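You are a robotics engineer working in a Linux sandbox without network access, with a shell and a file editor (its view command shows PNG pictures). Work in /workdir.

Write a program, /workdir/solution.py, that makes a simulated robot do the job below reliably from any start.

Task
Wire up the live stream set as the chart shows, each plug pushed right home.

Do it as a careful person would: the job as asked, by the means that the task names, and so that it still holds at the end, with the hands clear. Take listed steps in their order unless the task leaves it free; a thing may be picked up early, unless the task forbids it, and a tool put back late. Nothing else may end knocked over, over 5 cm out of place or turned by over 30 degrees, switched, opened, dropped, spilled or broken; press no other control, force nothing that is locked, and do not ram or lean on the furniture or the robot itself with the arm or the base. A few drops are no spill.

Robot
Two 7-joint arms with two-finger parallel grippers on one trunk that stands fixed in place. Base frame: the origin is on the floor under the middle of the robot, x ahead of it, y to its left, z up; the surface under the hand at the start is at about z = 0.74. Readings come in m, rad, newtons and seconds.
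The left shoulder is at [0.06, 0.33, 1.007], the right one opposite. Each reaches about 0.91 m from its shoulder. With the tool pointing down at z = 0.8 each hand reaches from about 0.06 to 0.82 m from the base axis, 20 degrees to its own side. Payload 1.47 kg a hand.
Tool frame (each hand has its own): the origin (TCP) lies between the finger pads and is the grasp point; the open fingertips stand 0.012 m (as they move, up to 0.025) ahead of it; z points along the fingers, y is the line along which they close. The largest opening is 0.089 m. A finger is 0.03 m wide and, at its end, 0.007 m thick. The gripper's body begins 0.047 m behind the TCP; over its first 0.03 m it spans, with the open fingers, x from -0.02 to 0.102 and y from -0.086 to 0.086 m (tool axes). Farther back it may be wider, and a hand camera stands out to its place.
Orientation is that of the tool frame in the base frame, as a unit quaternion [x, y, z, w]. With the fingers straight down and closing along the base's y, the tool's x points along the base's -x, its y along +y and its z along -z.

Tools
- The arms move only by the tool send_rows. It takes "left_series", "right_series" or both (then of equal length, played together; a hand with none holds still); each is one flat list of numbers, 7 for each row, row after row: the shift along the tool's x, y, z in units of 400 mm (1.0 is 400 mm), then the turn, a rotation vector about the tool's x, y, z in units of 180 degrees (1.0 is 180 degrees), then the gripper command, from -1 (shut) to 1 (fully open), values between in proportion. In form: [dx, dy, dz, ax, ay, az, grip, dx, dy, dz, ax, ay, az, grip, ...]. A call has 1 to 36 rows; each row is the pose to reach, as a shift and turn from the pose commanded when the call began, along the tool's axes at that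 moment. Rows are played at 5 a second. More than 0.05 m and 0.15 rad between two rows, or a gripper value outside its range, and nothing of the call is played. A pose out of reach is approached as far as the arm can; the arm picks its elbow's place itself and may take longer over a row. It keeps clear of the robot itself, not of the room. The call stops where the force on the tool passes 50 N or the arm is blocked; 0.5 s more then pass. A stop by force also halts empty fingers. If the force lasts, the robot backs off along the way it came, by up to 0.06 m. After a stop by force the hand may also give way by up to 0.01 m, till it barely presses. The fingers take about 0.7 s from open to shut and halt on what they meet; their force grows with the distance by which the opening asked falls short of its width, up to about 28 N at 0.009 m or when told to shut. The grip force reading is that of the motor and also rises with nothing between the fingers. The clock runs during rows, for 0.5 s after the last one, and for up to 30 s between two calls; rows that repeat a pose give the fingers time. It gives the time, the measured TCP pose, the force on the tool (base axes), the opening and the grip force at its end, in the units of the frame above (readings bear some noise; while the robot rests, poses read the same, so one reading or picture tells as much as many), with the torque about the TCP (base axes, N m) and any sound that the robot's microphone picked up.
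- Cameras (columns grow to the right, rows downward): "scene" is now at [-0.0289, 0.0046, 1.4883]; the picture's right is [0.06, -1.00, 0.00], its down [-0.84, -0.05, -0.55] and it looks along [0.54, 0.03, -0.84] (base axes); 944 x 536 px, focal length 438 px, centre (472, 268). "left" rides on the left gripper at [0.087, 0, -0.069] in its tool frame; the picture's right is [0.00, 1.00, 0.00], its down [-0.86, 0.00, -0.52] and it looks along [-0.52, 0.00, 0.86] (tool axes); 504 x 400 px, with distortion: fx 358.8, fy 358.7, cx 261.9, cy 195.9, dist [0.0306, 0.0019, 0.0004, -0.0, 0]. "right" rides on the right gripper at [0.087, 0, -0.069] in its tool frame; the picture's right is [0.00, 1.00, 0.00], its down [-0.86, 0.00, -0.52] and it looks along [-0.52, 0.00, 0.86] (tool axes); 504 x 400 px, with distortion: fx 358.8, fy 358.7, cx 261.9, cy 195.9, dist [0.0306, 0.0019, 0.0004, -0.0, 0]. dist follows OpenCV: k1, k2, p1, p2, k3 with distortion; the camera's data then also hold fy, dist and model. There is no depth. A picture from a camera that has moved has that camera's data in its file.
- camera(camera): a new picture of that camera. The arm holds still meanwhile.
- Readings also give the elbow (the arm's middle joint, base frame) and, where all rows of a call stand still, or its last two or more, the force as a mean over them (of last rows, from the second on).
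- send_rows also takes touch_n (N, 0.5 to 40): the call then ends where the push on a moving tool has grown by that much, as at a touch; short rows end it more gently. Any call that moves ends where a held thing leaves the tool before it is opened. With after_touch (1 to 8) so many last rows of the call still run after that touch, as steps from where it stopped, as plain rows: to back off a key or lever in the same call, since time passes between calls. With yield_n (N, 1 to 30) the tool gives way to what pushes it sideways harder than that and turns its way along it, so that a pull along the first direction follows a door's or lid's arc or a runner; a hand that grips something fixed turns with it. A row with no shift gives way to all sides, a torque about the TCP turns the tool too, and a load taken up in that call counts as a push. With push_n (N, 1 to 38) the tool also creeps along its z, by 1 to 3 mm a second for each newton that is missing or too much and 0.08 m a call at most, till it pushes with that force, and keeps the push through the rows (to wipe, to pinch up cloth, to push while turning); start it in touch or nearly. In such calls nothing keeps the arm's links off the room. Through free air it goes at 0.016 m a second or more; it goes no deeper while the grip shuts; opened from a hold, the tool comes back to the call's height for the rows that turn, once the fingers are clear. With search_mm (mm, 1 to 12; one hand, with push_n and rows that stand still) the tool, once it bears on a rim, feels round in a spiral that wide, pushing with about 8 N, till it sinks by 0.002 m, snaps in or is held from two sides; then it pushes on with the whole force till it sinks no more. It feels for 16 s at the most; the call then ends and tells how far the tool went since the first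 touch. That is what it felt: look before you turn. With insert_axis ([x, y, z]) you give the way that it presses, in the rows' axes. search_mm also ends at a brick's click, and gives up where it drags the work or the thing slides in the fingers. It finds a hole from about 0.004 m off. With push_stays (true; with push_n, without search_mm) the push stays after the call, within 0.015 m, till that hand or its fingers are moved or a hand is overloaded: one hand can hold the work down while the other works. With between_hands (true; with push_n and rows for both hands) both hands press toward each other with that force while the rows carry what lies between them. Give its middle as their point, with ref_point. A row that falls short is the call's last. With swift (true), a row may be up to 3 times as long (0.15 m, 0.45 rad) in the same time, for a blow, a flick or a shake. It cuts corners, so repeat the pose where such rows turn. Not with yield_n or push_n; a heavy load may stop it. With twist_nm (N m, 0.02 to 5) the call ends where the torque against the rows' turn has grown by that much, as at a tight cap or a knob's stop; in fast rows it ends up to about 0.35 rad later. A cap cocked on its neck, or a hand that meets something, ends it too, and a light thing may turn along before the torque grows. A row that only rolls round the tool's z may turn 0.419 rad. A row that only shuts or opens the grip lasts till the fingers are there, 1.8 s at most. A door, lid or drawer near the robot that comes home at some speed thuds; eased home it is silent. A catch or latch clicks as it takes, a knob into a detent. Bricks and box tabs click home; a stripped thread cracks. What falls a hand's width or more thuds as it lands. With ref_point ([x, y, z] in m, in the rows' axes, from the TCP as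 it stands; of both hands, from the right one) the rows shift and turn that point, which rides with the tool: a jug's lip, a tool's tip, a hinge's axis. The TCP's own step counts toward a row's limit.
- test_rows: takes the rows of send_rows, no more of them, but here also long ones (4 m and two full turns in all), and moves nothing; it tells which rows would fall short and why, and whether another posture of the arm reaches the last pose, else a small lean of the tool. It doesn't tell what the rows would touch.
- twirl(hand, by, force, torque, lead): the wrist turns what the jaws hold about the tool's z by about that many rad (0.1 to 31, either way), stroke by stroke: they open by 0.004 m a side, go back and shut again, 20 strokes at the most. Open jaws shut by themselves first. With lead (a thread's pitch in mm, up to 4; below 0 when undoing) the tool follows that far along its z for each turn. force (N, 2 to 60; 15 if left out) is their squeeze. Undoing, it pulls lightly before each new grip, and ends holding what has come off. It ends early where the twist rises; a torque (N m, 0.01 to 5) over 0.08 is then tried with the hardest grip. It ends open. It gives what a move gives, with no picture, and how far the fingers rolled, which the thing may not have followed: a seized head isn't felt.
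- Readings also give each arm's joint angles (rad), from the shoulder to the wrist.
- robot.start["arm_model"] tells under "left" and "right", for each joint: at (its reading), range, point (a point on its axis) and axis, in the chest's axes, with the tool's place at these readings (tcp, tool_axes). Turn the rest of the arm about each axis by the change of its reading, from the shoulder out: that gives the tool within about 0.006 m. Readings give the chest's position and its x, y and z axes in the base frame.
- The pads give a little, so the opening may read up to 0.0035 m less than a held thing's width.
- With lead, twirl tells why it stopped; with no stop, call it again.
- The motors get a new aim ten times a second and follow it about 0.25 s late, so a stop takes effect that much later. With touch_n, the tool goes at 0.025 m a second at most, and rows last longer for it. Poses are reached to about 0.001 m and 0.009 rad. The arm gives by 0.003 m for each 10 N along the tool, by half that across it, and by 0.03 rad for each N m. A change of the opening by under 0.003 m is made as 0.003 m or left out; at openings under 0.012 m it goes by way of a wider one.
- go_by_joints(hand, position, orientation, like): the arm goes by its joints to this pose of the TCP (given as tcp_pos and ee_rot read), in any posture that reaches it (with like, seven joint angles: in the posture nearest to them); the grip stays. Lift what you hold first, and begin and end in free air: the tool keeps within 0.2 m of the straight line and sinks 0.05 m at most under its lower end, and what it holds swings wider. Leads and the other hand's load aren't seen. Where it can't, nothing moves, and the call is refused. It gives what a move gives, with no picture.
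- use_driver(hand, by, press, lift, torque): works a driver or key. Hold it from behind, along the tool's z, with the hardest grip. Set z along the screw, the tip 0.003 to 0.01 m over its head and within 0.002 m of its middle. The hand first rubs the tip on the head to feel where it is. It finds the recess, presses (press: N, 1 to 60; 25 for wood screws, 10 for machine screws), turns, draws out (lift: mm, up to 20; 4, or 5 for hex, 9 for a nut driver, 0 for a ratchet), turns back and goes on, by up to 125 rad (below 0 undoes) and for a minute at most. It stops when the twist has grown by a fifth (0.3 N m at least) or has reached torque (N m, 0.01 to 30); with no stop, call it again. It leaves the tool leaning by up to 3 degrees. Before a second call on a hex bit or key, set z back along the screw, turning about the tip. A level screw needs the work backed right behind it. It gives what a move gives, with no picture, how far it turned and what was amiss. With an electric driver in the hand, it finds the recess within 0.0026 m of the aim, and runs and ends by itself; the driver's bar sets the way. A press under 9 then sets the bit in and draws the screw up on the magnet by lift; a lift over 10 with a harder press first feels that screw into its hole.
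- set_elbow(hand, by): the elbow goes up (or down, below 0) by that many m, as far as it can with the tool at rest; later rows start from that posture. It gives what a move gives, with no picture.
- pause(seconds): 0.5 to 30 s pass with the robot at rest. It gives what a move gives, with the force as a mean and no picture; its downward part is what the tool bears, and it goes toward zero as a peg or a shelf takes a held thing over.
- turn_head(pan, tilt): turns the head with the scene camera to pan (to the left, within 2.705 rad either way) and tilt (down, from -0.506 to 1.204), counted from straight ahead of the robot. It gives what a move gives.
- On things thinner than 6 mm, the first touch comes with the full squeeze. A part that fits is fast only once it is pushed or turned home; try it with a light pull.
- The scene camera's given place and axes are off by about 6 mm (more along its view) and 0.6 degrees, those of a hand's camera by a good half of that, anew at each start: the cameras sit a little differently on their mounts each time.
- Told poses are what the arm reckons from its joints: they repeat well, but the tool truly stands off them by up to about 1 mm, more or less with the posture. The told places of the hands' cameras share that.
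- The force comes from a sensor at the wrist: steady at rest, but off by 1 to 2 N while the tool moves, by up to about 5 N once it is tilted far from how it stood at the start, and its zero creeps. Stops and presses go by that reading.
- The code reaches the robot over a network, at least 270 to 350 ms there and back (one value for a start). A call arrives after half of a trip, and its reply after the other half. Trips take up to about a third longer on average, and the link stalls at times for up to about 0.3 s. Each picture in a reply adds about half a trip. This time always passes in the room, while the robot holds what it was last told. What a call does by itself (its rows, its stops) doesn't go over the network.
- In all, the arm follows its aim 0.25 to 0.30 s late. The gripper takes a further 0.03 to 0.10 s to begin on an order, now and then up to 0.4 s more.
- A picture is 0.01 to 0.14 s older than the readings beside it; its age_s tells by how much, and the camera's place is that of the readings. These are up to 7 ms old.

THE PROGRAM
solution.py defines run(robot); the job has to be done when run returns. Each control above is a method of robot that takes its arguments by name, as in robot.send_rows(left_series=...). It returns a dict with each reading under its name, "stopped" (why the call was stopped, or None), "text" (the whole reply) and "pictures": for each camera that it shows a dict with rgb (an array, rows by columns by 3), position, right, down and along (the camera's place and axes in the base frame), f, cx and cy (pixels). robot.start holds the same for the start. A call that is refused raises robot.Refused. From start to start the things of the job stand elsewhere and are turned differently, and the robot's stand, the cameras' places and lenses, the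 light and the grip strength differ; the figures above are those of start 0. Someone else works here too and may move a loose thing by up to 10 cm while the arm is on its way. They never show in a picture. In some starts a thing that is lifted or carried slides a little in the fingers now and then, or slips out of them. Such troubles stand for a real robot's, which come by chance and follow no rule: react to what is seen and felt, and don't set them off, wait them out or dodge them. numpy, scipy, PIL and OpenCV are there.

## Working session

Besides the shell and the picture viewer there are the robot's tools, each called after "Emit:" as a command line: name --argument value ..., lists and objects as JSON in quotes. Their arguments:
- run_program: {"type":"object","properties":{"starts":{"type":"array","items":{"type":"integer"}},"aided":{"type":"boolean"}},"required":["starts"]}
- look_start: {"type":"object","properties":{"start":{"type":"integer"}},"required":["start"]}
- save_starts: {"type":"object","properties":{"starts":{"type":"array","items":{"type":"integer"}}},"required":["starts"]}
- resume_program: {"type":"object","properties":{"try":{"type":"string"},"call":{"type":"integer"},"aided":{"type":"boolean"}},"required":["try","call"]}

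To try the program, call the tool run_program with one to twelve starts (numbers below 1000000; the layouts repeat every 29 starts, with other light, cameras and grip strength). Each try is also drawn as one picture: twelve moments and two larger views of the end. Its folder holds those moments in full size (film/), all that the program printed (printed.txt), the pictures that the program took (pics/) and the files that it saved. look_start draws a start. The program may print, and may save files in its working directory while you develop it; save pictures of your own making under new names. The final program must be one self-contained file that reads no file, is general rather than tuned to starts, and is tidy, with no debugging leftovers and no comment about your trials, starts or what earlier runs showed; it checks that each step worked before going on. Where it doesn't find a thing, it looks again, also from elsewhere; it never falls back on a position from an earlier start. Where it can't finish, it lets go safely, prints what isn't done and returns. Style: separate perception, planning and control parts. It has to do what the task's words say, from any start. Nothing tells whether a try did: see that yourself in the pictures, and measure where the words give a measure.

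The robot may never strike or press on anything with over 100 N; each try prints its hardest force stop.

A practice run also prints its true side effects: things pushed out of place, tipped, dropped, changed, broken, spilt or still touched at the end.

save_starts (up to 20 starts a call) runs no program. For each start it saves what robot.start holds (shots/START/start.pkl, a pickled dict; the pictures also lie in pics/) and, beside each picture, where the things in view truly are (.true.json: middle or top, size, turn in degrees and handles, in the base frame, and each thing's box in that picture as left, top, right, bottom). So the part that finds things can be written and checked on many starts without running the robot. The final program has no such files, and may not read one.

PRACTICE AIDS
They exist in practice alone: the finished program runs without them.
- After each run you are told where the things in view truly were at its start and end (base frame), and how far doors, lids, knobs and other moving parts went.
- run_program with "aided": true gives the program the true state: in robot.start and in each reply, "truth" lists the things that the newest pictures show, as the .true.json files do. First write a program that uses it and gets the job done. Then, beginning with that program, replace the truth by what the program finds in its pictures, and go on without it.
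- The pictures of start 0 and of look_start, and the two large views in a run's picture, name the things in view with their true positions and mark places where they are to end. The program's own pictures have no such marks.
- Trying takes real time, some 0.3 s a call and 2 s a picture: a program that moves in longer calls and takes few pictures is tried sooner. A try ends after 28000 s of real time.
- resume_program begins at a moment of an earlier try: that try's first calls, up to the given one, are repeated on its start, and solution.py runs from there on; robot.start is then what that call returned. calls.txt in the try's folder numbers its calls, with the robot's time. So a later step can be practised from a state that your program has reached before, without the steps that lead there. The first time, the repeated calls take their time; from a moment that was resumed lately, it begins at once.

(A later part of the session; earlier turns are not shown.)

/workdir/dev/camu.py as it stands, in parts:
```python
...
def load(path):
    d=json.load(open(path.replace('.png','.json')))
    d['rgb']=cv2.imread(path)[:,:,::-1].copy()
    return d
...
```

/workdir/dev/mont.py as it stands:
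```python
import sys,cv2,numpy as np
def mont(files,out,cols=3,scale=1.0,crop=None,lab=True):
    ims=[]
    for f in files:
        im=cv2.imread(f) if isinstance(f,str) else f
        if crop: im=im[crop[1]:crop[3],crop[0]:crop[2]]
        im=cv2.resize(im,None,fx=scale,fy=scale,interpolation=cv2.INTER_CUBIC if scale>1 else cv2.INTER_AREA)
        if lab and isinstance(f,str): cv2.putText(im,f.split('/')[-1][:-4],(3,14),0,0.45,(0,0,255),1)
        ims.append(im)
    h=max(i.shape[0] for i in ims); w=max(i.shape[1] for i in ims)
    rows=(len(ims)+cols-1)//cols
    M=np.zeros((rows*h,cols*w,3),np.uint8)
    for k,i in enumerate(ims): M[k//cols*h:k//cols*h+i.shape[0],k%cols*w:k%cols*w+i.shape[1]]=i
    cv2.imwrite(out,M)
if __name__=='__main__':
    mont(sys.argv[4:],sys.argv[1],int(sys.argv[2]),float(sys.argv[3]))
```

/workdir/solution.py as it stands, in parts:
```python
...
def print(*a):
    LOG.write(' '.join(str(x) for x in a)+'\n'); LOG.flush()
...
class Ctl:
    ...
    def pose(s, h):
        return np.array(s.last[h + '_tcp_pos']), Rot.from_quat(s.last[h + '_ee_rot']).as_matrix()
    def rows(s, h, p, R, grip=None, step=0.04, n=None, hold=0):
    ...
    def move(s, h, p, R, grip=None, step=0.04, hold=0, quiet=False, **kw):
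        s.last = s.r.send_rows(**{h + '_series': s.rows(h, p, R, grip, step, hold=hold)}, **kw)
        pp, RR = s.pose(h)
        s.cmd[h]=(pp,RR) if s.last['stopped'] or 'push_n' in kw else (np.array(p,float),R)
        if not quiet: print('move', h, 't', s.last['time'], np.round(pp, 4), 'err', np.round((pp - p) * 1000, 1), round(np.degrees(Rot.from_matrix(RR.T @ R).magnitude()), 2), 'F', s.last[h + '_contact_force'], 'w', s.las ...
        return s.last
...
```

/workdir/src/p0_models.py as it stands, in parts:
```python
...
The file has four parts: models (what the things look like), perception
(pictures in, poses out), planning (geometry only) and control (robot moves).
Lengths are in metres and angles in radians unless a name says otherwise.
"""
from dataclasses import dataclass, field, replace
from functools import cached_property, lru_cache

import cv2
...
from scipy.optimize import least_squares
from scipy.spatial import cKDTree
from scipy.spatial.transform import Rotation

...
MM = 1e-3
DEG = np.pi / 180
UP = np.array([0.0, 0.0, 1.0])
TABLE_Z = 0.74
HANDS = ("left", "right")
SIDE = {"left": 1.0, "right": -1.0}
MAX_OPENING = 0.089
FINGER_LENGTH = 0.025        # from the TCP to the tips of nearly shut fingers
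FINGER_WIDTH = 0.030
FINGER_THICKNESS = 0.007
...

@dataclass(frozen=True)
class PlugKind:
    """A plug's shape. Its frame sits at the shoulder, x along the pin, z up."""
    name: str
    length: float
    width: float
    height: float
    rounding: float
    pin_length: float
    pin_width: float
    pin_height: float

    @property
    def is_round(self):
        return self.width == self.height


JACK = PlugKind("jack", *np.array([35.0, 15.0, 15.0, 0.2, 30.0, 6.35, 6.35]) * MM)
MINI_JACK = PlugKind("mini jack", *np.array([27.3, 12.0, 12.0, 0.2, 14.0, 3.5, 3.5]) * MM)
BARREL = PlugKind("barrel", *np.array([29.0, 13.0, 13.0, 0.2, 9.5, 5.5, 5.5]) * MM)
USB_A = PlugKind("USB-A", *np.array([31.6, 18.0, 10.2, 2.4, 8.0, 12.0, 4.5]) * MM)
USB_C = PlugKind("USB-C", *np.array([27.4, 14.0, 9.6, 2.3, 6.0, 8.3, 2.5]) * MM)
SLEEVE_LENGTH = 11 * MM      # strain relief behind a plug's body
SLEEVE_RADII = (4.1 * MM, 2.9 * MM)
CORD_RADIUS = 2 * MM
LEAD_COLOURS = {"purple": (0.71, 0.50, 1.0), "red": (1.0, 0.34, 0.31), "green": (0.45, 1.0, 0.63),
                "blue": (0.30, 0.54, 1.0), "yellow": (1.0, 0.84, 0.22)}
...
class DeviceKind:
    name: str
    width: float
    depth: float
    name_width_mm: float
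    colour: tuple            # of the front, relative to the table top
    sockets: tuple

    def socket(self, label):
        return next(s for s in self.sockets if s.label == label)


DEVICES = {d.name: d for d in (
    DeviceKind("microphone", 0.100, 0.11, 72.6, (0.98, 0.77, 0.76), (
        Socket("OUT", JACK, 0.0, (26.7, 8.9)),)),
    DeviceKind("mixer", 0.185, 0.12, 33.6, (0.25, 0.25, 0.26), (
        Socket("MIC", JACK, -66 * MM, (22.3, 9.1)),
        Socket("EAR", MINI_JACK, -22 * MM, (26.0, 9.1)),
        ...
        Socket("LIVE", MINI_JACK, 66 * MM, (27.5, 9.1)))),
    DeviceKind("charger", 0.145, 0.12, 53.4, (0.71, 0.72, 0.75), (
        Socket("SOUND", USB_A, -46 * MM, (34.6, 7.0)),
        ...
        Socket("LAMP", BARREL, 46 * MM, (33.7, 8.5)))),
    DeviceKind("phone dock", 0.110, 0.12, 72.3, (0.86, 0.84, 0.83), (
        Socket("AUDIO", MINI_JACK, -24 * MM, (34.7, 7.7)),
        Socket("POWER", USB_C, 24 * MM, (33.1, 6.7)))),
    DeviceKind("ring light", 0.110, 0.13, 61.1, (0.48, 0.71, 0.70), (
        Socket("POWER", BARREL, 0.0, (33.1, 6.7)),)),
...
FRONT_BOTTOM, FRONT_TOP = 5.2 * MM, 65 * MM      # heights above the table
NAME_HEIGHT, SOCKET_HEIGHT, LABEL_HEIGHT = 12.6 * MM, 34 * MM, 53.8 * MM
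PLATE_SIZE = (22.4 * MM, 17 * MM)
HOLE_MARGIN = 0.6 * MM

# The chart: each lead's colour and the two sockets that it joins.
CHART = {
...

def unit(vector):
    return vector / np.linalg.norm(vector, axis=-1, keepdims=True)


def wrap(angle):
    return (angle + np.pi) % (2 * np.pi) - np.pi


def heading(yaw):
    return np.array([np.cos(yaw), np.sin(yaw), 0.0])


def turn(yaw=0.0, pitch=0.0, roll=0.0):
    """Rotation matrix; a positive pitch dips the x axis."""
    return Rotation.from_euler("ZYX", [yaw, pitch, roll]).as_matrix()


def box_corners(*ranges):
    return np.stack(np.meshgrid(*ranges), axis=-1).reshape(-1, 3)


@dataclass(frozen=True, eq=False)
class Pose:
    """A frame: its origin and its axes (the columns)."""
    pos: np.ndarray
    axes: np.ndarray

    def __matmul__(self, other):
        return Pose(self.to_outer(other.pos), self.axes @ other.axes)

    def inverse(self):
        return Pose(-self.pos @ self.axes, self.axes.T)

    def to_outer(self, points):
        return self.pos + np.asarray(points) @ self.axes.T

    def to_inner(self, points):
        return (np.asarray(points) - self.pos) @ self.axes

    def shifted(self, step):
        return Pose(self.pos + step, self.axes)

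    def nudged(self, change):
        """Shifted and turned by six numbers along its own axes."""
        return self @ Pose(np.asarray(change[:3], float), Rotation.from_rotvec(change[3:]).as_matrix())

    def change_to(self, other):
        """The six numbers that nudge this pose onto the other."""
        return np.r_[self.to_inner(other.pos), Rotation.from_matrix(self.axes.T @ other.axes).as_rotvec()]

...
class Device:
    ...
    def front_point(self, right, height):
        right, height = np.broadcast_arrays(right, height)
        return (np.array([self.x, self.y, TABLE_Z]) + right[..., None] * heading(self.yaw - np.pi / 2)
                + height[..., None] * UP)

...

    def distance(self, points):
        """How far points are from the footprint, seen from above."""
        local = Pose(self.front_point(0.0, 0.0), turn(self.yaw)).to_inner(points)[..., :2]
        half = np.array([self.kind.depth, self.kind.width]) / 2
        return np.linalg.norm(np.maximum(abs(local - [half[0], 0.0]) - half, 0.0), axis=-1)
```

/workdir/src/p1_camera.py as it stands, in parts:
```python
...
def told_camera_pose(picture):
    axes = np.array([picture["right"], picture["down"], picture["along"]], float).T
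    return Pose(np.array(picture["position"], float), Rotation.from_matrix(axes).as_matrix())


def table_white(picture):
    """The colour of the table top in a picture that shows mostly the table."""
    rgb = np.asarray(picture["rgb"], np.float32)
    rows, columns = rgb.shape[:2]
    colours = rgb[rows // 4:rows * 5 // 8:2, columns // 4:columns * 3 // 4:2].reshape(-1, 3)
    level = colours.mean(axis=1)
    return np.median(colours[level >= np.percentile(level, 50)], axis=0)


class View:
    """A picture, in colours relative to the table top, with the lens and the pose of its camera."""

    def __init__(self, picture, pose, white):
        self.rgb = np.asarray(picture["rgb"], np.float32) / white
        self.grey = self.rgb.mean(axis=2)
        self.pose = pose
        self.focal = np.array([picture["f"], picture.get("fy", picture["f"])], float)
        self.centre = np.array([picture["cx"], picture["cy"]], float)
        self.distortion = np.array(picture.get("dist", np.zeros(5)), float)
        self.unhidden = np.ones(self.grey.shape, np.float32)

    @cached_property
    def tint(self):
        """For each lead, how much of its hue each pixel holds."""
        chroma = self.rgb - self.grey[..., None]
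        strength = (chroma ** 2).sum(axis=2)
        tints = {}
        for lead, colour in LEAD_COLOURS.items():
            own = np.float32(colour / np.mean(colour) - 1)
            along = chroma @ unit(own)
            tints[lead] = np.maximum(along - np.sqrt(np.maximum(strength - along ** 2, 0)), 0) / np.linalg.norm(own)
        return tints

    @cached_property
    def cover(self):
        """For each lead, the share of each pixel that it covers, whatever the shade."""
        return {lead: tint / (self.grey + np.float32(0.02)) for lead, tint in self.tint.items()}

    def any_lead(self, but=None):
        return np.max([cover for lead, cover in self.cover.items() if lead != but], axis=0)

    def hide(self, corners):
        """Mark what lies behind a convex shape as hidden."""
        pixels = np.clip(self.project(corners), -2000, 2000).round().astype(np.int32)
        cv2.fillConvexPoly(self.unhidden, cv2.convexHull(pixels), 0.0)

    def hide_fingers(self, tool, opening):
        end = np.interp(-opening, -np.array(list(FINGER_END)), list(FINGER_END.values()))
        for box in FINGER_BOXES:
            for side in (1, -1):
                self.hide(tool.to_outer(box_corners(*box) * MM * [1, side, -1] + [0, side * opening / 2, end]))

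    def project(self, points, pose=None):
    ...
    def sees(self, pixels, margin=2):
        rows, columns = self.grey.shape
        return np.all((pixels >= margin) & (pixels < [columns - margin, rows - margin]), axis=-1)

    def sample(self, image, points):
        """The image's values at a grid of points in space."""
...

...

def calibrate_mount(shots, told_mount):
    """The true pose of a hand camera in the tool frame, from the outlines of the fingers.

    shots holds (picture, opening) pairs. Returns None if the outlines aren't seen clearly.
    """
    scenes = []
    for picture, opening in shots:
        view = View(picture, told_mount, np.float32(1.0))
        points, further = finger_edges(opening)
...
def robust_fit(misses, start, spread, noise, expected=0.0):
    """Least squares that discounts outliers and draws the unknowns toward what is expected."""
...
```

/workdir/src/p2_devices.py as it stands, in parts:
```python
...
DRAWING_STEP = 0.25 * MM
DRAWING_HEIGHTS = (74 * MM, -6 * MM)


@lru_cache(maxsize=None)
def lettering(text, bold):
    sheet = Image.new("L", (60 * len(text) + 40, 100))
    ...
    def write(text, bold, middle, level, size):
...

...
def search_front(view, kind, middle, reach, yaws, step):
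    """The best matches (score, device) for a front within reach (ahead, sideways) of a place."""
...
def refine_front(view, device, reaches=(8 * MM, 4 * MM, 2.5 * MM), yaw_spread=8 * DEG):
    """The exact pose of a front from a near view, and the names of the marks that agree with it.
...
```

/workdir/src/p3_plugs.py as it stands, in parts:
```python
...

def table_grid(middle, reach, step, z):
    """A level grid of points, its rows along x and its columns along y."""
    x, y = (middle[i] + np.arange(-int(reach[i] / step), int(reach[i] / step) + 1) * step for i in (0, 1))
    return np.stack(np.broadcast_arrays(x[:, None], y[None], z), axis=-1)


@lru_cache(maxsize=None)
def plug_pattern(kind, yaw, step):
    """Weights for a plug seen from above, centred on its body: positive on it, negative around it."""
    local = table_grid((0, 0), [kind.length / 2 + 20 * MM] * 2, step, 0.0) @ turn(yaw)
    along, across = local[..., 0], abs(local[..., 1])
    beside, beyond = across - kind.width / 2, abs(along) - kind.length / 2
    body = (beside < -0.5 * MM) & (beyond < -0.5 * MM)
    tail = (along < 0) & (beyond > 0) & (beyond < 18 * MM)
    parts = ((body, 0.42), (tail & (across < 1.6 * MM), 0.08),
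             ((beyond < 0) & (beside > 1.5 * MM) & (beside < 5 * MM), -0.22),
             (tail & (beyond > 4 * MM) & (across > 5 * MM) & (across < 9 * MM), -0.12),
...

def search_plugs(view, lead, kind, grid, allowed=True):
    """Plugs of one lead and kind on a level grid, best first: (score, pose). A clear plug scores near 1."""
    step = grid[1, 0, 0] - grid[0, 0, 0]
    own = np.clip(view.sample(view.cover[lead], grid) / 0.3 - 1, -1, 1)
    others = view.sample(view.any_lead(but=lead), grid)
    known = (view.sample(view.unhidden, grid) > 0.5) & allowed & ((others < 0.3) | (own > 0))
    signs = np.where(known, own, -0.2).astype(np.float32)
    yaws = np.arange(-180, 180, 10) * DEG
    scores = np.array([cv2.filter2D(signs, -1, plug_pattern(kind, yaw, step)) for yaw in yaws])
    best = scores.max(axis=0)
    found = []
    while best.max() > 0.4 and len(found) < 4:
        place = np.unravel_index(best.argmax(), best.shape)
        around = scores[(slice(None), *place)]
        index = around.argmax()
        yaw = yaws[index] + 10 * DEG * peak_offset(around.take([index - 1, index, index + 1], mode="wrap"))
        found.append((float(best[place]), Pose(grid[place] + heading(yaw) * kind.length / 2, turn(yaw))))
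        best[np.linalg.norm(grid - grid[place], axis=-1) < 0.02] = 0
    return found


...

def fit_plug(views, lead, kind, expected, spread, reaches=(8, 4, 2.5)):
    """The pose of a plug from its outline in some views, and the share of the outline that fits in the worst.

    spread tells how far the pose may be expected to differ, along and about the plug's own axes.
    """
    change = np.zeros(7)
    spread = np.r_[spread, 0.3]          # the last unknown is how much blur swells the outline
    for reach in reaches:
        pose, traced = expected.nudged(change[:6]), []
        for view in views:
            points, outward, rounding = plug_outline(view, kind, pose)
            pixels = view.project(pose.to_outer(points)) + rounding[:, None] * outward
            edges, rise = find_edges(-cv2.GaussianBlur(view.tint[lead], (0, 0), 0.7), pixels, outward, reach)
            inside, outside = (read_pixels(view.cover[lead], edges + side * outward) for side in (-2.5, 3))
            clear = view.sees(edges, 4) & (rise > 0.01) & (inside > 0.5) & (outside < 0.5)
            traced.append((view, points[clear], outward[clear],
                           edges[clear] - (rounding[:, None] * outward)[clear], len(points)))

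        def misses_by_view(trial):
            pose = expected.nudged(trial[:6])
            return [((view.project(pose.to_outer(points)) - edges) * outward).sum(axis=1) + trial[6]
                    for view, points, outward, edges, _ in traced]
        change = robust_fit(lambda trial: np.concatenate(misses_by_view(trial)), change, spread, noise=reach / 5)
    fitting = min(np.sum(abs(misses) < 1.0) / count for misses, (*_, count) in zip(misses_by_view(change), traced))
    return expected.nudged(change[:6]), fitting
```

View /workdir/v/a.png

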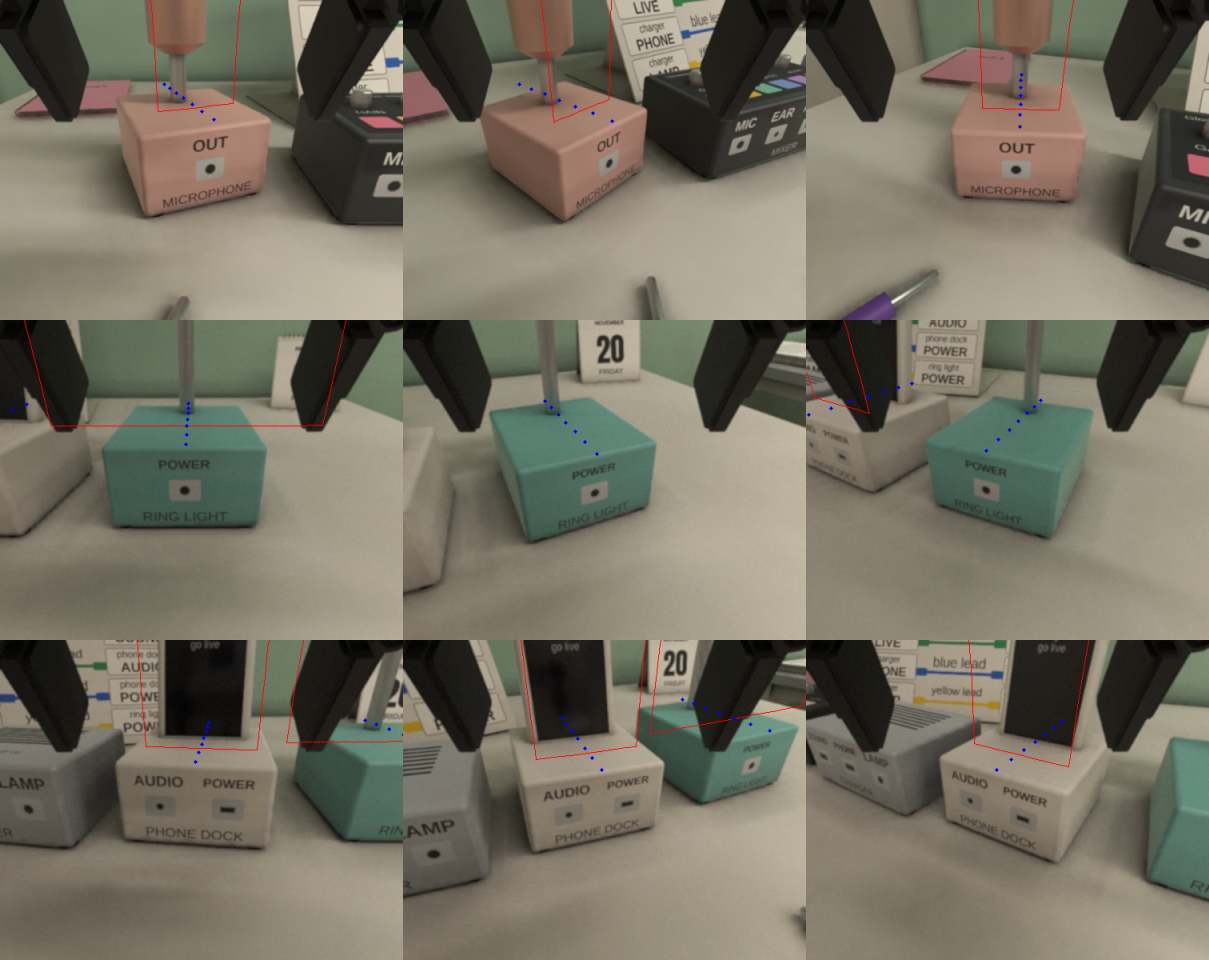

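```bash
cd /workdir && python3 - <<'E'
import re
p='src/p0_models.py'; s=open(p).read()
s=s.replace("""from dataclasses import dataclass, field, replace
from functools import cached_property, lru_cache
""","""from collections import Counter
from dataclasses import dataclass
from functools import cached_property, lru_cache
from itertools import permutations, product
""").replace("from scipy.spatial import cKDTree\n","")
s=s.replace("""    depth: float
    name_width_mm""","""    depth: float
    tower: tuple             # width and height of what stands on its base
    name_width_mm""")
s=s.replace('0.100, 0.11, 72.6','0.100, 0.11, (0.06, 0.25), 72.6').replace('0.185, 0.12, 33.6','0.185, 0.12, (0.185, 0.08), 33.6')
s=s.replace('0.145, 0.12, 53.4','0.145, 0.12, (0.0, 0.0), 53.4').replace('0.110, 0.12, 72.3','0.110, 0.12, (0.09, 0.21), 72.3').replace('0.110, 0.13, 61.1','0.110, 0.13, (0.20, 0.38), 61.1')
s=s.replace("HOLE_MARGIN = 0.6 * MM\n","HOLE_MARGIN = 0.6 * MM\nTOWER_SETBACK = 40 * MM\n")
a=s.index("# The chart: each"); b=s.index("def unit(")
s=s[:a]+'''
@dataclass(frozen=True)
class Link:
    """One end of a lead, and the socket that it belongs in."""
    lead: str
    device: str
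    label: str

    @property
    def kind(self):
        return DEVICES[self.device].socket(self.label).kind

    def __str__(self):
        return f"{self.lead} lead to {self.device} {self.label}"


# The chart. Short spans and inner ends come first, so that the wiring stays out of the hands' way.
CHART = (Link("purple", "mixer", "MIC"), Link("purple", "microphone", "OUT"),
         Link("red", "charger", "SOUND"), Link("red", "mixer", "POWER"),
         Link("blue", "charger", "PHONE"), Link("blue", "phone dock", "POWER"),
         Link("yellow", "charger", "LAMP"), Link("yellow", "ring light", "POWER"),
         Link("green", "mixer", "LIVE"), Link("green", "phone dock", "AUDIO"))


'''+s[b:]
s=s.replace('''    def nudged(self, change):
        """Shifted and turned by six numbers along its own axes."""''','''    def ahead(self, distance, left=0.0, up=0.0):
        return Pose(self.to_outer([distance, left, up]), self.axes)

    def nudged(self, change):
        """Shifted and turned by six numbers along its own axes."""''')
a=s.index("    def distance(self, points):")
s=s[:a]+'''    @cached_property
    def frame(self):
        return Pose(self.front_point(0.0, 0.0), turn(self.yaw))

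    def boxes(self):
        """The base and what stands on it, each as its lowest and highest corner in the device's frame."""
        kind = self.kind
        return np.array([[(0.0, -kind.width / 2, 0.0), (kind.depth, kind.width / 2, FRONT_TOP)],
                         [(TOWER_SETBACK, -kind.tower[0] / 2, 0.0), (kind.depth, kind.tower[0] / 2, kind.tower[1])]])

    def distance(self, points):
        """How far the nearest of some points is from the device."""
        local = self.frame.to_inner(points)
        return min(np.linalg.norm(local - np.clip(local, low, high), axis=-1).min() for low, high in self.boxes())


'''
open(p,'w').write(s)

p='src/p1_camera.py'; s=open(p).read()
a=s.index("def table_white("); b=s.index("class View")
s=s[:a]+'''def table_grid(middle, reach, step, z):
    """A level grid of points, its rows along x and its columns along y."""
    x, y = (middle[i] + np.arange(-int(reach[i] / step), int(reach[i] / step) + 1) * step for i in (0, 1))
    return np.stack(np.broadcast_arrays(x[:, None], y[None], z), axis=-1)


def table_white(picture):
    """The colour of the table top, from the strip in front of the devices."""
    view = View(picture, told_camera_pose(picture), np.float32(1.0))
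    strip = table_grid((0.46, 0.0), (0.07, 0.45), 4 * MM, TABLE_Z)
    colours = view.sample(view.rgb, strip)[view.sees(view.project(strip))]
    level = colours.mean(axis=1)
    return np.median(colours[level >= np.median(level)], axis=0)


'''+s[b:]
s=s.replace('''    def hide_fingers(self''','''    def hide_device(self, device, margin):
        for low, high in device.boxes():
            self.hide(device.frame.to_outer(box_corners(*zip(low - margin, high + margin))))

    def hide_fingers(self''')
open(p,'w').write(s)

p='src/p2_devices.py'; s=open(p).read()
s=s.replace('''@dataclass(frozen=True)
class Mark:''','''def find_devices(view):
    """The rough poses of the devices that a view of the whole table shows, by name."""
    choices = [[match for match in search_front(view, kind, np.array([0.64, 0.0]), (0.16, 0.62), SEARCH_YAWS, 2.5 * MM)
                if match[0] > 0.15] + [(0.0, None)] for kind in DEVICES.values()]

    def merit(matches):
        found = [device for _, device in matches if device]
        overlap = any(np.hypot(a.x - b.x, a.y - b.y) < 0.4 * (a.kind.width + b.kind.width)
                      for a, b in permutations(found, 2))
        return -1.0 if overlap else sum(score for score, _ in matches)
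    return {device.kind.name: device for _, device in max(product(*choices), key=merit) if device}


def scene_correction(view, rough, exact):
    """The change to a camera's pose that makes it see the devices where they were measured."""
    seen, true = (np.array([devices[name].front_point(0.0, SOCKET_HEIGHT) for name in rough])
                  for devices in (rough, exact))
    return robust_fit(lambda trial: (view.project(true, view.pose.nudged(trial)) - view.project(seen)).ravel(),
                      np.zeros(6), np.r_[[6 * MM] * 3, [0.6 * DEG] * 3], noise=1.0)


@dataclass(frozen=True)
class Mark:''')
s=s.replace("DRAWING_HEIGHTS = (74 * MM, -6 * MM)\n","DRAWING_HEIGHTS = (74 * MM, -6 * MM)\nSEARCH_YAWS = np.arange(-30, 31, 10) * DEG\n")
s=s.rstrip('\n')+'''


def measure_device(view, expected, reach):
    """The exact pose of a device that a near view shows within reach of where it is expected, or None."""
    device, marks = refine_front(view, expected)
    if len(marks) < 3:
        matches = search_front(view, expected.kind, np.array([expected.x, expected.y]), (reach, reach),
                               expected.yaw + SEARCH_YAWS[1:-1] * 0.7, 1.5 * MM)
        if matches and matches[0][0] > 0.15:
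            device, marks = refine_front(view, matches[0][1])
    return device if len(marks) >= 3 else None


'''
open(p,'w').write(s)

p='src/p3_plugs.py'; s=open(p).read()
a=s.index("def table_grid("); b=s.index("@lru_cache(maxsize=None)\ndef plug_pattern")
s=s[:a]+'''@dataclass(frozen=True, eq=False)
class Plug:
    lead: str
    kind: PlugKind
    pose: Pose

    @property
    def middle(self):
        return self.pose.to_outer([-self.kind.length / 2, 0.0, 0.0])

    def at(self, pose):
        return Plug(self.lead, self.kind, pose)

    def corners(self, margin):
        """The corners of a box about its body and sleeve."""
        kind = self.kind
        half = np.array([kind.width, kind.height]) / 2 + margin
        return self.pose.to_outer(box_corners((-kind.length - SLEEVE_LENGTH, margin), *zip(-half, half)))


'''+s[b:]
s=s.replace('''def search_plugs(view, lead, kind, grid, allowed=True):
    """Plugs of one lead and kind on a level grid, best first: (score, pose). A clear plug scores near 1."""
    step = grid[1, 0, 0] - grid[0, 0, 0]
''','''def search_plugs(view, lead, kind, middle, reach, step):
    """Plugs of one lead and kind that lie within reach of a place: (score, plug). A clear plug scores near 1."""
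    grid = table_grid(middle, np.add(reach, 0.03), step, TABLE_Z + kind.height / 2)
''').replace("> 0.5) & allowed & (","> 0.5) & (")
s=s.replace("found.append((float(best[place]), Pose(grid[place] + heading(yaw) * kind.length / 2, turn(yaw))))",
"found.append((float(best[place]), Plug(lead, kind, Pose(grid[place], turn(yaw)).ahead(kind.length / 2))))")
s=s.replace('''@lru_cache(maxsize=None)
def plug_parts''','''def find_plugs(view, lead, kinds, middle, reach, step):
    """The plugs of a lead that lie within reach of a place, each as the kind that suits it best; best first."""
    matches = [match for kind in kinds for match in search_plugs(view, lead, kind, middle, reach, step)]
    distinct = []
    for score, plug in sorted(matches, key=lambda match: -match[0]):
        if all(np.linalg.norm(plug.middle - other.middle) > 0.02 for _, other in distinct):
            distinct.append((score, plug))
    return distinct


def crowding(view, plug):
    """The share of the room for the fingers at a plug that other leads take up."""
    room = plug.pose.to_outer(table_grid((-0.018, 0.0), (0.019, plug.kind.width / 2 + 0.011), 1.5 * MM, 0.0))
    return float(np.mean(view.sample(view.any_lead(but=plug.lead), room) > 0.25))


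@lru_cache(maxsize=None)
def plug_parts''')
s=s.replace('''def fit_plug(views, lead, kind, expected, spread, reaches=(8, 4, 2.5)):
    """The pose of a plug from its outline in some views, and the share of the outline that fits in the worst.

    spread tells how far the pose may be expected to differ, along and about the plug's own axes.
    """
    change = np.zeros(7)
    spread = np.r_[spread, 0.3]          # the last unknown is how much blur swells the outline
''','''def fit_plug(views, plug, spread_mm, spread_deg, reaches=(8, 4, 2.5)):
    """A plug as its outline in some views places it, and the share of the outline that fits in the worst.

    The spreads tell how far it may be from where it is expected, along and about its own axes.
    """
    lead, kind, expected = plug.lead, plug.kind, plug.pose
    change = np.zeros(7)                 # the last unknown is how much blur swells the outline
    spread = np.r_[np.multiply(spread_mm, MM), np.multiply(spread_deg, DEG), 0.3]
''').replace("    return expected.nudged(change[:6]), fitting","    return plug.at(expected.nudged(change[:6])), fitting")
s=s.rstrip('\n')+'''


def measure_plug(views, rough, kinds):
    """A loose plug from some near views, or None. One that nearly lies flat is taken to do so."""
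    fits = []
    for kind in kinds:
        flat = Pose(np.r_[rough.middle[:2], TABLE_Z + kind.height / 2], turn(rough.pose.yaw)).ahead(kind.length / 2)
        lying, _ = fit_plug(views, Plug(rough.lead, kind, flat), (4, 4, 0.01), (0.01, 0.01, 10))
        free, fitting = fit_plug(views, lying, (4, 4, 4), (0.01 if kind.is_round else 8, 10, 10))
        change = lying.pose.change_to(free.pose)
        trace("  measure", kind.name, round(fitting, 2), mm(free.middle - lying.middle), deg(change[3:]))
        is_flat = free.middle[2] - lying.middle[2] < 1.3 * MM and abs(change[4]) < 4 * DEG
        fits.append((fitting, lying if is_flat else free))
    fitting, plug = max(fits, key=lambda fit: fit[0])
    return plug if fitting > 0.25 else None


def cord_tops(views, plug):
    """The upper side of whatever leads lie about a plug, as points: where all views agree that there is one."""
    masks = []
    for view in views:
        own = np.zeros(view.grey.shape, np.uint8)
        for corners, radius in plug_parts(plug.kind):
            outline = cv2.convexHull(view.project(plug.pose.to_outer(corners)).round().astype(np.int32))
            cv2.fillConvexPoly(own, outline, 1)
            cv2.polylines(own, [outline], True, 1, thickness=7 + int(4 * radius / MM))
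        others = view.any_lead(but=plug.lead) > 0.45
        known = (view.unhidden > 0.5) & ((own == 0) | others)
        masks.append(np.float32(np.where(others | (view.cover[plug.lead] > 0.45), 1, -1) * known))
    tops = table_grid(plug.middle, (0.05, 0.05), 1 * MM, 0.0)
    for height in np.arange(2, 45, 2) * MM:
        level = table_grid(plug.middle, (0.05, 0.05), 1 * MM, TABLE_Z + height)
        votes = np.array([view.sample(mask, level) for view, mask in zip(views, masks)])
        needed = 1 if height < 3 * MM else 2
        tops[(votes.min(axis=0) > -0.5) & ((votes > 0.5).sum(axis=0) >= needed), 2] = TABLE_Z + height
    return tops[tops[..., 2] > 0]


def measure_held(view, expected):
    """A plug between the fingers, or None. One view can't tell its height from its place, so the height is kept."""
    plug, fitting = fit_plug([view], expected, (3, 0.3, 0.05), (0.01, 2, 1))
    trace("  held", round(fitting, 2), mm(expected.pose.change_to(plug.pose)[:3]), deg(expected.pose.change_to(plug.pose)[3:]))
    return plug if fitting > 0.2 else None


def measure_gap(view, seated, expected_gap):
    """How far a plug in a socket is from being home, or None if it isn't seen there."""
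    plug, fitting = fit_plug([view], seated.at(seated.pose.ahead(-expected_gap)), (3, 1, 0.2), (1, 3, 2))
    trace("  gap fit", round(fitting, 2), mm(seated.pose.change_to(plug.pose)[:3]), deg(seated.pose.change_to(plug.pose)[3:]))
    return -seated.pose.to_inner(plug.pose.pos)[0] if fitting > 0.2 else None


'''
open(p,'w').write(s)
E
cat > src/p4_planning.py <<'E'
# =============================================================================
# Planning
#
# A hand's pose has its origin at the TCP, x where a held plug points and z up the wrist.
# =============================================================================

TRAVEL_Z = TABLE_Z + 0.082 + FINGER_LENGTH       # the finger ends then pass over the devices' bases
CAMERA_IN_HAND = np.array([-0.087, 0.0, 0.069])
PLUG_LOOKS = ((-0.09, 0.0, 0.20), (-0.05, 0.045, 0.175), (-0.05, -0.045, 0.175))     # of the camera, from a plug
LEANS = (0.0, 8 * DEG, 15 * DEG)                 # leaning the fingers forward lengthens the reach
FIRM_SETBACKS = (5 * MM, 8 * MM, 11 * MM)        # of the fingers' front edges, behind a plug's shoulder
LOOSE_SETBACKS = tuple(np.array([0, -6, -12, -18, 17, 23, 29]) * MM)
AIM_OFFSETS = np.array([(0, 0), (0, 1.5), (0, -1.5), (1.5, 0), (-1.5, 0), (0, 3), (1.8, 1.8), (-1.8, 1.8),
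                        (1.8, -1.8), (-1.8, -1.8)]) * MM


def hand_for(place):
    return "left" if place[1] > 0 else "right"


def level_hand(place, yaw=0.0):
    return Pose(np.array(place, float), turn(yaw))


def parking_pose(hand):
    return level_hand([0.30, 0.50 * SIDE[hand], 0.98], 25 * DEG * SIDE[hand])


def raised(pose):
    return pose.shifted(UP * max(TRAVEL_Z - pose.pos[2], 0.0))


@lru_cache(maxsize=None)
def hand_points(opening):
    """Points on the outside of a hand: its fingers, its body, its camera and its wrist."""
    fingers = [box_corners(*box) * MM * [-1, side, 1] + [0, side * opening / 2, -FINGER_LENGTH]
               for box in FINGER_BOXES for side in (1, -1)]
    body = box_corners((-0.02, 0.02), np.linspace(-1, 1, 7) * (0.042 + opening / 2), (0.047, 0.08, 0.12))
    camera = box_corners((-0.102, -0.06), (-0.025, 0.025), (0.047, 0.11))
    wrist = [0.047 * heading(yaw) + height * UP for yaw in np.arange(12) * 30 * DEG for height in (0.1, 0.2, 0.3)]
    return np.vstack([*fingers, body, camera, wrist])


def clearance(pose, opening, devices):
    points = pose.to_outer(hand_points(round(opening, 3)))
    return min((device.distance(points) for device in devices), default=np.inf)


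def kept_clear(pose, devices):
    """A pose, drawn back toward the robot as far as it takes to keep the open hand off the devices."""
    while clearance(pose, MAX_OPENING, devices) < 8 * MM:
        pose = pose.shifted([-5 * MM, 0.0, 0.0])
    return pose


def hand_angles(hand, pose):
    """Yaw, pitch and roll, with the yaw in the range that this wrist can turn through."""
    angles = Rotation.from_matrix(pose.axes).as_euler("ZYX")
    middle = 80 * DEG * SIDE[hand]
    return np.r_[middle + wrap(angles[0] - middle), angles[1:]]


def interpolate(hand, poses, step, turn_step=0.12):
    """The poses after the first, with as many between them as the steps call for."""
    path = []
    for start, end in zip(poses, poses[1:]):
        first, shift = hand_angles(hand, start), end.pos - start.pos
        swing = hand_angles(hand, end) - first
        count = int(max(np.linalg.norm(shift) / step, np.linalg.norm(swing) / turn_step)) + 1
        path += [Pose(start.pos + share * shift, turn(*(first + share * swing)))
                 for share in np.arange(1, count + 1) / count]
    return path


def route(hand, start, goal, devices):
    """Waypoints: up, across in front of the devices, and down."""
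    across = interpolate(hand, [raised(start), raised(goal)], 0.038, 0.115)[:-1]
    return [raised(start), *(kept_clear(pose, devices) for pose in across), raised(goal), goal]


def plug_look_pose(plug, offset, devices):
    camera = np.r_[plug.middle[:2], TABLE_Z] + offset
    return kept_clear(level_hand(camera - CAMERA_IN_HAND), devices)


def front_look_pose(place, yaw, distance, devices):
    """Where an open hand sees a front from, a distance before a place on it."""
    return kept_clear(raised(level_hand(place, yaw).ahead(-distance)), devices)


def pair_up(links, plugs, devices):
    """Give each of a lead's loose plugs one of its empty sockets, so that the cord needn't cross itself."""
    count = min(len(links), len(plugs))

    def travel(order):
        return sum(np.sum((devices[link.device].seat(link.label).pos - plug.middle) ** 2)
                   for link, plug in zip(order, plugs))
    return list(zip(min(permutations(links, count), key=travel), plugs))


@dataclass(frozen=True, eq=False)
class Grasp:
    pose: Pose               # of the hand
    opening: float           # with which the fingers go down
    hold: Pose               # the plug in the hand's frame, once the fingers have squared it up
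    firm: bool               # fit to push the plug home with
    cost: float

    def hand_at(self, plug_pose):
        return plug_pose @ self.hold.inverse()


def finger_room(cords, kind, needed):
    """The best gap beside a plug for one finger: (cost, gap, whether no cord is in its way).

    The cords are given from the middle of the fingers' ends, with y toward this finger.
    """
    def in_the_way(gap):
        along, out, height = abs(cords[:, 0]), cords[:, 1] - kind.width / 2, cords[:, 2]
        at_end = (along < FINGER_WIDTH / 2 + 1 * MM) & (out < gap + FINGER_THICKNESS + 1 * MM) & (height > -1.5 * MM)
        at_joint = (along < 9 * MM) & (out < gap + 15.5 * MM) & (height > 10 * MM)
        return int(np.sum((at_end | at_joint) & (out > -1 * MM)))
    options = [(in_the_way(needed + spare * MM), needed + spare * MM, cost)
               for spare, cost in ((5, 0.0), (3.5, 0.3), (2.5, 0.8), (1.7, 1.5))]
    return min((cost + 0.3 * blocked, gap, blocked < 6) for blocked, gap, cost in options)


def grasps(plug, cords, devices, lean):
    """Ways to take a plug from above, best first; at most a firm and a loose one for each turn of the wrist."""
    kind, best = plug.kind, {}
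    pitch = -np.arcsin(plug.pose.axes[2, 0])
    ways = product((0, 10, -10, 20, -20, 30, -30), FIRM_SETBACKS + LOOSE_SETBACKS, (1.5 * MM, 4.8 * MM))
    for skew, setback, lift in ways:
        behind = setback + FINGER_WIDTH / 2
        spot = plug.pose.to_outer([-behind, 0.0, 0.0])
        height = max(TABLE_Z + lift + np.sin(lean) * FINGER_WIDTH / 2, plug.middle[2] - 6.5 * MM)
        ends = Pose(np.r_[spot[:2], height], turn(plug.pose.yaw + skew * DEG, -lean))
        needed = FINGER_WIDTH / 2 * np.tan(abs(skew) * DEG) + kind.width / 2 * (1 / np.cos(skew * DEG) - 1)
        rooms = [finger_room(ends.to_inner(cords) * [1, side, 1], kind, needed) for side in (1, -1)]
        (left_cost, left, left_free), (right_cost, right, right_free) = rooms
        pose, opening = ends.ahead(0.0, (left - right) / 2, FINGER_LENGTH), kind.width + left + right
        hold = ends.ahead(0.0, 0.0, FINGER_LENGTH).inverse() @ Pose(spot, turn(ends.yaw, pitch)).ahead(behind)
        firm = setback in FIRM_SETBACKS and left_free and right_free and abs(pitch) < 12 * DEG
        cost = left_cost + right_cost + abs(skew) / 8 + abs(setback - FIRM_SETBACKS[0]) / (4 * MM) + lift / (1.5 * MM)
        options = [(False, Grasp(pose, opening, hold, firm, cost))]
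        if lean == 0:
            about = Pose(np.zeros(3), turn(np.pi))
            options.append((True, Grasp(pose @ about, opening, about @ hold, False, cost + 4)))
        for reverse, grasp in options:
            key = (skew, reverse, grasp.firm)
            if (key not in best or grasp.cost < best[key].cost) and clearance(grasp.pose, opening, devices) > 3 * MM:
                best[key] = grasp
    return sorted(best.values(), key=lambda grasp: grasp.cost)


def resting_places(view, plug, seat, devices):
    """Poses for a plug on a free part of the table, pointing at its socket; best first."""
    places = []
    for ahead, left in product(np.arange(0.05, 0.24, 0.02), np.arange(-0.08, 0.081, 0.02)):
        spot = seat.ahead(-plug.kind.pin_length - ahead, left).pos
        pose = Pose(np.r_[spot[:2], TABLE_Z + plug.kind.height / 2], seat.axes)
        about = pose.to_outer(table_grid((-0.02, 0.0), (0.04, 0.03), 2 * MM, 0.0))
        if spot[0] > 0.44 and min(device.distance(about) for device in devices) > 0.02:
            taken = np.mean(view.sample(view.any_lead(but=plug.lead), about) > 0.25)
            places.append((np.hypot(ahead - 0.07, left) + 3 * taken, pose))
    return [pose for _, pose in sorted(places, key=lambda place: place[0])]


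def stroke(kind, start, advance, rows=32):
    """Poses of a plug that is pushed on while it is rocked, which eases it in before its device slides away."""
    rocking = np.array([0.195, 0.0, 0.0] if kind.is_round else [0.0, 0.06, 0.0])
    pivot = 3.5 * MM
    return [start.ahead(pivot + advance * min(row / (0.7 * rows), 1.0))
            .nudged(np.r_[0.0, 0.0, 0.0, rocking * np.sin(row * np.pi / 4)]).ahead(-pivot)
            for row in range(1, rows + 1)]


def next_advance(progress, gap, force):
    """How far the next stroke pushes: a little more than the last one gained, within a limit on the force."""
    return float(min(np.clip(progress + 1 * MM, 1 * MM, 6 * MM), max(gap, 0.0) + 1.5 * MM, (26 - force) / 3 * MM))


E
cat > src/p5_control.py <<'E'
# =============================================================================
# Control
# =============================================================================

TOOL_IN_HAND = Pose(np.zeros(3), np.diag([-1.0, 1.0, -1.0]))
ROW_UNITS = np.array([0.4] * 3 + [np.pi] * 3)
MAX_ROWS = 36
MAX_SETBACKS = 7             # for one plug
HOME_GAP = 0.7 * MM


class Setback(Exception):
    """A step didn't work out, and the plug has to be taken up anew."""


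class Arm:
    """One arm with its gripper and camera."""

    def __init__(self, robot, name):
        self.robot, self.name = robot, name
        self.read(robot.start)
        self.aim, self.asked_opening = self.pose, MAX_OPENING
        self.camera_fix = Pose(np.zeros(3), np.eye(3))
        self.white = None
        self.snapped = False

    def read(self, reply):
        tool = Pose(np.array(reply[self.name + "_tcp_pos"]), Rotation.from_quat(reply[self.name + "_ee_rot"]).as_matrix())
        self.pose = tool @ TOOL_IN_HAND
        self.force = np.array(reply[self.name + "_contact_force"])
        self.opening = reply[self.name + "_width"]

    def series(self, poses):
        start, grip = self.aim @ TOOL_IN_HAND, 2 * self.asked_opening / MAX_OPENING - 1
        rows = [np.r_[start.change_to(pose @ TOOL_IN_HAND) / ROW_UNITS, grip] for pose in poses]
        return {self.name + "_series": np.concatenate(rows).tolist()}

    def can_reach(self, poses):
        path = interpolate(self.name, [self.aim, *poses], 0.5, 1.5)
        return "every row is in reach" in self.robot.test_rows(**self.series(path))

    def play(self, poses, **options):
        """Send poses as rows. Returns why the arm was stopped, or None."""
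        while poses:
            within = [np.linalg.norm(self.aim.change_to(pose)[3:]) < 2.6 for pose in poses[:MAX_ROWS]]
            count = (within + [False]).index(False)
            reply = self.robot.send_rows(**self.series(poses[:count]), **options)
            self.read(reply)
            self.snapped |= "snap" in str(reply.get("heard"))
            trace_reply(self, poses[count - 1], reply)
            if reply["stopped"]:
                self.aim = self.pose
                return reply["stopped"]
            self.aim, poses = poses[count - 1], poses[count:]
        return None

    def move(self, *waypoints, step=0.04, opening=None, settle=1):
        """Go through waypoints in free air."""
        if opening is not None:
            self.asked_opening = opening
        path = interpolate(self.name, [self.aim, *waypoints], step)
        stopped = self.play(path + path[-1:] * settle)
        if stopped:
            raise Setback(f"the {self.name} hand was stopped: {stopped}")
        error = self.aim.change_to(self.pose)
        if np.linalg.norm(self.force) < 5 and np.linalg.norm(error[:3]) < 3 * MM:
            self.aim = self.aim.nudged(0.3 * error)

    def feel_to(self, goal, force):
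        """Go slowly toward a pose, until the hand meets that force."""
        self.play(interpolate(self.name, [self.aim, goal], 3 * MM), touch_n=force)

    def grip(self, opening):
        self.asked_opening = opening
        self.play([self.aim] * 4)

    def relax(self):
        """Stop pushing."""
        self.play(interpolate(self.name, [self.aim, self.pose], 2 * MM) + [self.pose])

    def picture(self):
        return self.robot.camera(camera=self.name)["pictures"][self.name]

    def look(self):
        picture = self.picture()
        view = View(picture, told_camera_pose(picture) @ self.camera_fix, self.white)
        view.hide_fingers(self.pose @ TOOL_IN_HAND, self.opening)
        trace_view(self.name, view, self)
        return view

    def calibrate(self):
        """Find how the camera sits on the hand, by looking at the fingers against the table."""
        for x, y in ((0.40, 0.30), (0.43, 0.20), (0.39, 0.38)):
            shots = []
            for opening in (MAX_OPENING, 0.04):
                self.move(level_hand([x, y * SIDE[self.name], 0.83]), opening=opening, settle=4)
                shots.append((self.picture(), self.opening))
            self.white = table_white(shots[0][0])
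            told = (self.pose @ TOOL_IN_HAND).inverse() @ told_camera_pose(shots[-1][0])
            mount = calibrate_mount(shots, told)
            trace("calibrate", self.name, mount and mm(mount.pos - told.pos), self.white)
            if mount is not None:
                self.camera_fix = told.inverse() @ mount
                return


class Job:
    """The wiring job, with what is known of the set so far."""

    def __init__(self, robot):
        self.robot = robot
        self.arms = {name: Arm(robot, name) for name in HANDS}
        self.devices = {}
        self.gaps = {}               # for each plug that is in its socket, how far it is from home
        self.setbacks = Counter()
        self.doubts = []             # plugs at which something went wrong
        self.scene_fix = np.zeros(6)
        self.scene = None

    # ---- Getting about and looking round

    @property
    def obstacles(self):
        return list(self.devices.values())

    def seat(self, link):
        return self.devices[link.device].seat(link.label)

    def seated(self, link):
        return Plug(link.lead, link.kind, self.seat(link))

    def park(self, arm):
        goal = parking_pose(arm.name)
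        if np.linalg.norm(arm.pose.pos - goal.pos) > 0.02:
            arm.move(*route(arm.name, arm.aim, goal, self.obstacles))

    def travel(self, arm, goal, **options):
        self.park(self.arms["left" if arm.name == "right" else "right"])
        arm.move(*route(arm.name, arm.aim, goal, self.obstacles), **options)

    def look_from(self, arm, pose):
        self.travel(arm, pose, opening=MAX_OPENING)
        return arm.look()

    def overviews(self):
        """Views of the table: first all of it from the head, then piece by piece from the hands."""
        for arm in self.arms.values():
            self.park(arm)
        picture = self.robot.camera(camera="scene")["pictures"]["scene"]
        self.scene = View(picture, told_camera_pose(picture).nudged(self.scene_fix), table_white(picture))
        trace_view("scene", self.scene, None)
        yield self.scene
        for y in (0.40, 0.14, -0.14, -0.40):
            yield self.look_from(self.arms[hand_for((0.0, y))], level_hand([0.40, y, 0.97]))

    def measure(self, rough):
        """Take a near look at a device. Tells whether it was found."""
        middle = rough.front_point(0.0, 0.0)
        for distance, left in ((0.06, 0.0), (0.08, 0.04), (0.08, -0.04)):
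            pose = front_look_pose(middle, rough.yaw / 2, distance, [*self.obstacles, rough]).ahead(0.0, left, 0.01)
            device = measure_device(self.look_from(self.arms[hand_for(middle)], pose), rough, 0.04)
            trace("device", rough.kind.name, dev(rough), dev(device))
            if device is not None:
                self.devices[device.kind.name] = device
                return True
        return False

    def survey(self, names):
        """Find these devices, wherever they stand now."""
        missing = set(names)
        for view in self.overviews():
            rough = {name: device for name, device in find_devices(view).items() if name in missing}
            self.devices.update(rough)
            missing -= {name for name, device in rough.items() if self.measure(device)}
            if view is self.scene and len(rough) == len(DEVICES):
                self.scene_fix += scene_correction(view, rough, self.devices)
                trace("scene fix", mm(self.scene_fix[:3]), deg(self.scene_fix[3:]))
            if not missing:
                return
        raise Setback("not found: " + ", ".join(sorted(missing)))

    # ---- Choosing a plug and picking it up

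    def empty_links(self, lead):
        return [link for link in CHART if link.lead == lead and link not in self.gaps]

    def loose_plugs(self, view, lead):
        """The plugs of a lead that a view shows outside the sockets, each with the link that it is to make."""
        links = self.empty_links(lead)
        matches = find_plugs(view, lead, {link.kind for link in links}, (0.50, 0.0), (0.26, 0.66), 2 * MM)
        matches.sort(key=lambda match: 0.1 * self.doubt(match[1]) - match[0])
        trace("  loose", lead, [(round(score, 2), plug.kind.name, mm(plug.middle[:2]), deg(plug.pose.yaw)) for score, plug in matches])
        return pair_up(links, [plug for score, plug in matches if score > 0.55], self.devices)

    def doubt(self, plug):
        return sum(other.lead == plug.lead and np.linalg.norm(other.middle - plug.middle) < 0.02
                   for other in self.doubts)

    def choose_plug(self, links):
        """The loose plug to go on with: one that lies free, of a lead that is begun, early in the chart."""
        for view in self.overviews():
            for device in self.obstacles:
                view.hide_device(device, 4 * MM)
            for link, gap in self.gaps.items():
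                view.hide(self.seated(link).at(self.seat(link).ahead(-gap)).corners(4 * MM))
            pairs = [(link, plug) for lead in {link.lead for link in links}
                     for link, plug in self.loose_plugs(view, lead) if link in links]
            if pairs:
                return min(pairs, key=lambda pair: (self.setbacks[pair[0]] // 2, crowding(view, pair[1]) > 0.03,
                                                    len(self.empty_links(pair[0].lead)), CHART.index(pair[0])))
        raise Setback("no loose plug is in sight")

    def examine(self, arm, rough):
        """Look at a plug from three sides. Returns it, and the cords that lie about it."""
        kinds = {link.kind for link in self.empty_links(rough.lead)}
        views = [self.look_from(arm, plug_look_pose(rough, PLUG_LOOKS[0], self.obstacles))]
        near = [plug for score, plug in find_plugs(views[0], rough.lead, kinds, rough.middle, (0.02, 0.02), 1 * MM)
                if np.linalg.norm(plug.middle - rough.middle) < 0.03]
        if not near:
            raise Setback("the plug isn't where it was seen")
        views += [self.look_from(arm, plug_look_pose(near[0], offset, self.obstacles)) for offset in PLUG_LOOKS[1:]]
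        plug = measure_plug(views, near[0], kinds)
        if plug is None:
            raise Setback("the views of the plug don't agree")
        trace("  examined", plug.kind.name, mm(plug.middle), deg(plug.pose.yaw), "rough off", mm(rough.middle - plug.middle))
        return plug, cord_tops(views, plug)

    def plan_grasp(self, link, plug, cords):
        """An arm and a grasp that can push the plug home; else ones that can lay it out, and the place for that."""
        seat = self.seat(link)
        arms = sorted(self.arms.values(), key=lambda arm: arm.name != hand_for(seat.pos))
        rocked = stroke(link.kind, seat.ahead(8 * MM), 0.0, 8)[1::4]
        upright = grasps(plug, cords, self.obstacles, 0.0)
        for lean in LEANS:
            options = grasps(plug, cords, self.obstacles, lean) if lean else upright
            for grasp, arm in product([grasp for grasp in options if grasp.firm], arms):
                if arm.can_reach([raised(grasp.pose), grasp.pose, raised(grasp.hand_at(seat)),
                                  *map(grasp.hand_at, rocked)]):
                    return arm, grasp, None
        places = resting_places(self.scene, plug, seat, self.obstacles)[:12:4]
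        for grasp, place, arm in product(upright, places, arms):
            goal = grasp.hand_at(place)
            if clearance(goal, MAX_OPENING, self.obstacles) > 5 * MM and arm.can_reach([grasp.pose, goal]):
                return arm, grasp, place
        raise Setback("no hand can take the plug")

    def pick_up(self, arm, plug, grasp):
        """Take a plug. Returns the grasp as it has turned out."""
        self.travel(arm, grasp.pose.shifted(0.03 * UP), opening=grasp.opening, settle=2)
        arm.feel_to(grasp.pose, 7)
        if arm.pose.pos[2] - grasp.pose.pos[2] > 2 * MM:
            raise Setback("the fingers came down on something")
        arm.grip(0.0)
        trace("  width", mm(arm.opening), "of", mm(plug.kind.width), "z", mm(arm.pose.pos[2] - grasp.pose.pos[2]))
        if arm.opening < 4 * MM or grasp.firm and abs(arm.opening - plug.kind.width) > 1 * MM:
            raise Setback("the fingers didn't shut on the plug alone")
        if not grasp.firm:
            return grasp
        expected = (arm.pose @ grasp.hold).shifted(UP * (grasp.pose.pos[2] - arm.pose.pos[2]))
        held = measure_held(arm.look(), plug.at(expected))
        if held is None:
            raise Setback("the plug isn't seen between the fingers")
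        return Grasp(grasp.pose, grasp.opening, arm.pose.inverse() @ held.pose, True, grasp.cost)

    def put_down(self, arm, grasp, place):
        goal = grasp.hand_at(place)
        goal = Pose(np.r_[goal.pos[:2], TABLE_Z + FINGER_LENGTH + 4 * MM], goal.axes)
        self.travel(arm, goal.shifted(0.02 * UP), step=0.02)
        arm.feel_to(goal, 4)
        self.let_go(arm)

    def let_go(self, arm):
        arm.relax()
        arm.grip(min(max(arm.opening + 0.012, 0.024), MAX_OPENING))
        arm.move(raised(arm.aim), step=0.02, settle=0)

    # ---- Plugging in

    def sight_socket(self, arm, link, grasp):
        """Carry the plug to its socket, and measure the device from beside it, where the fingers hide little."""
        for left in (0.05, -0.05):
            before = self.seat(link).ahead(-link.kind.pin_length - 0.02, left * SIDE[arm.name])
            self.travel(arm, kept_clear(raised(grasp.hand_at(before)), self.obstacles), step=0.02)
            view, known = arm.look(), self.devices[link.device]
            device = measure_device(view, known, 0.11)
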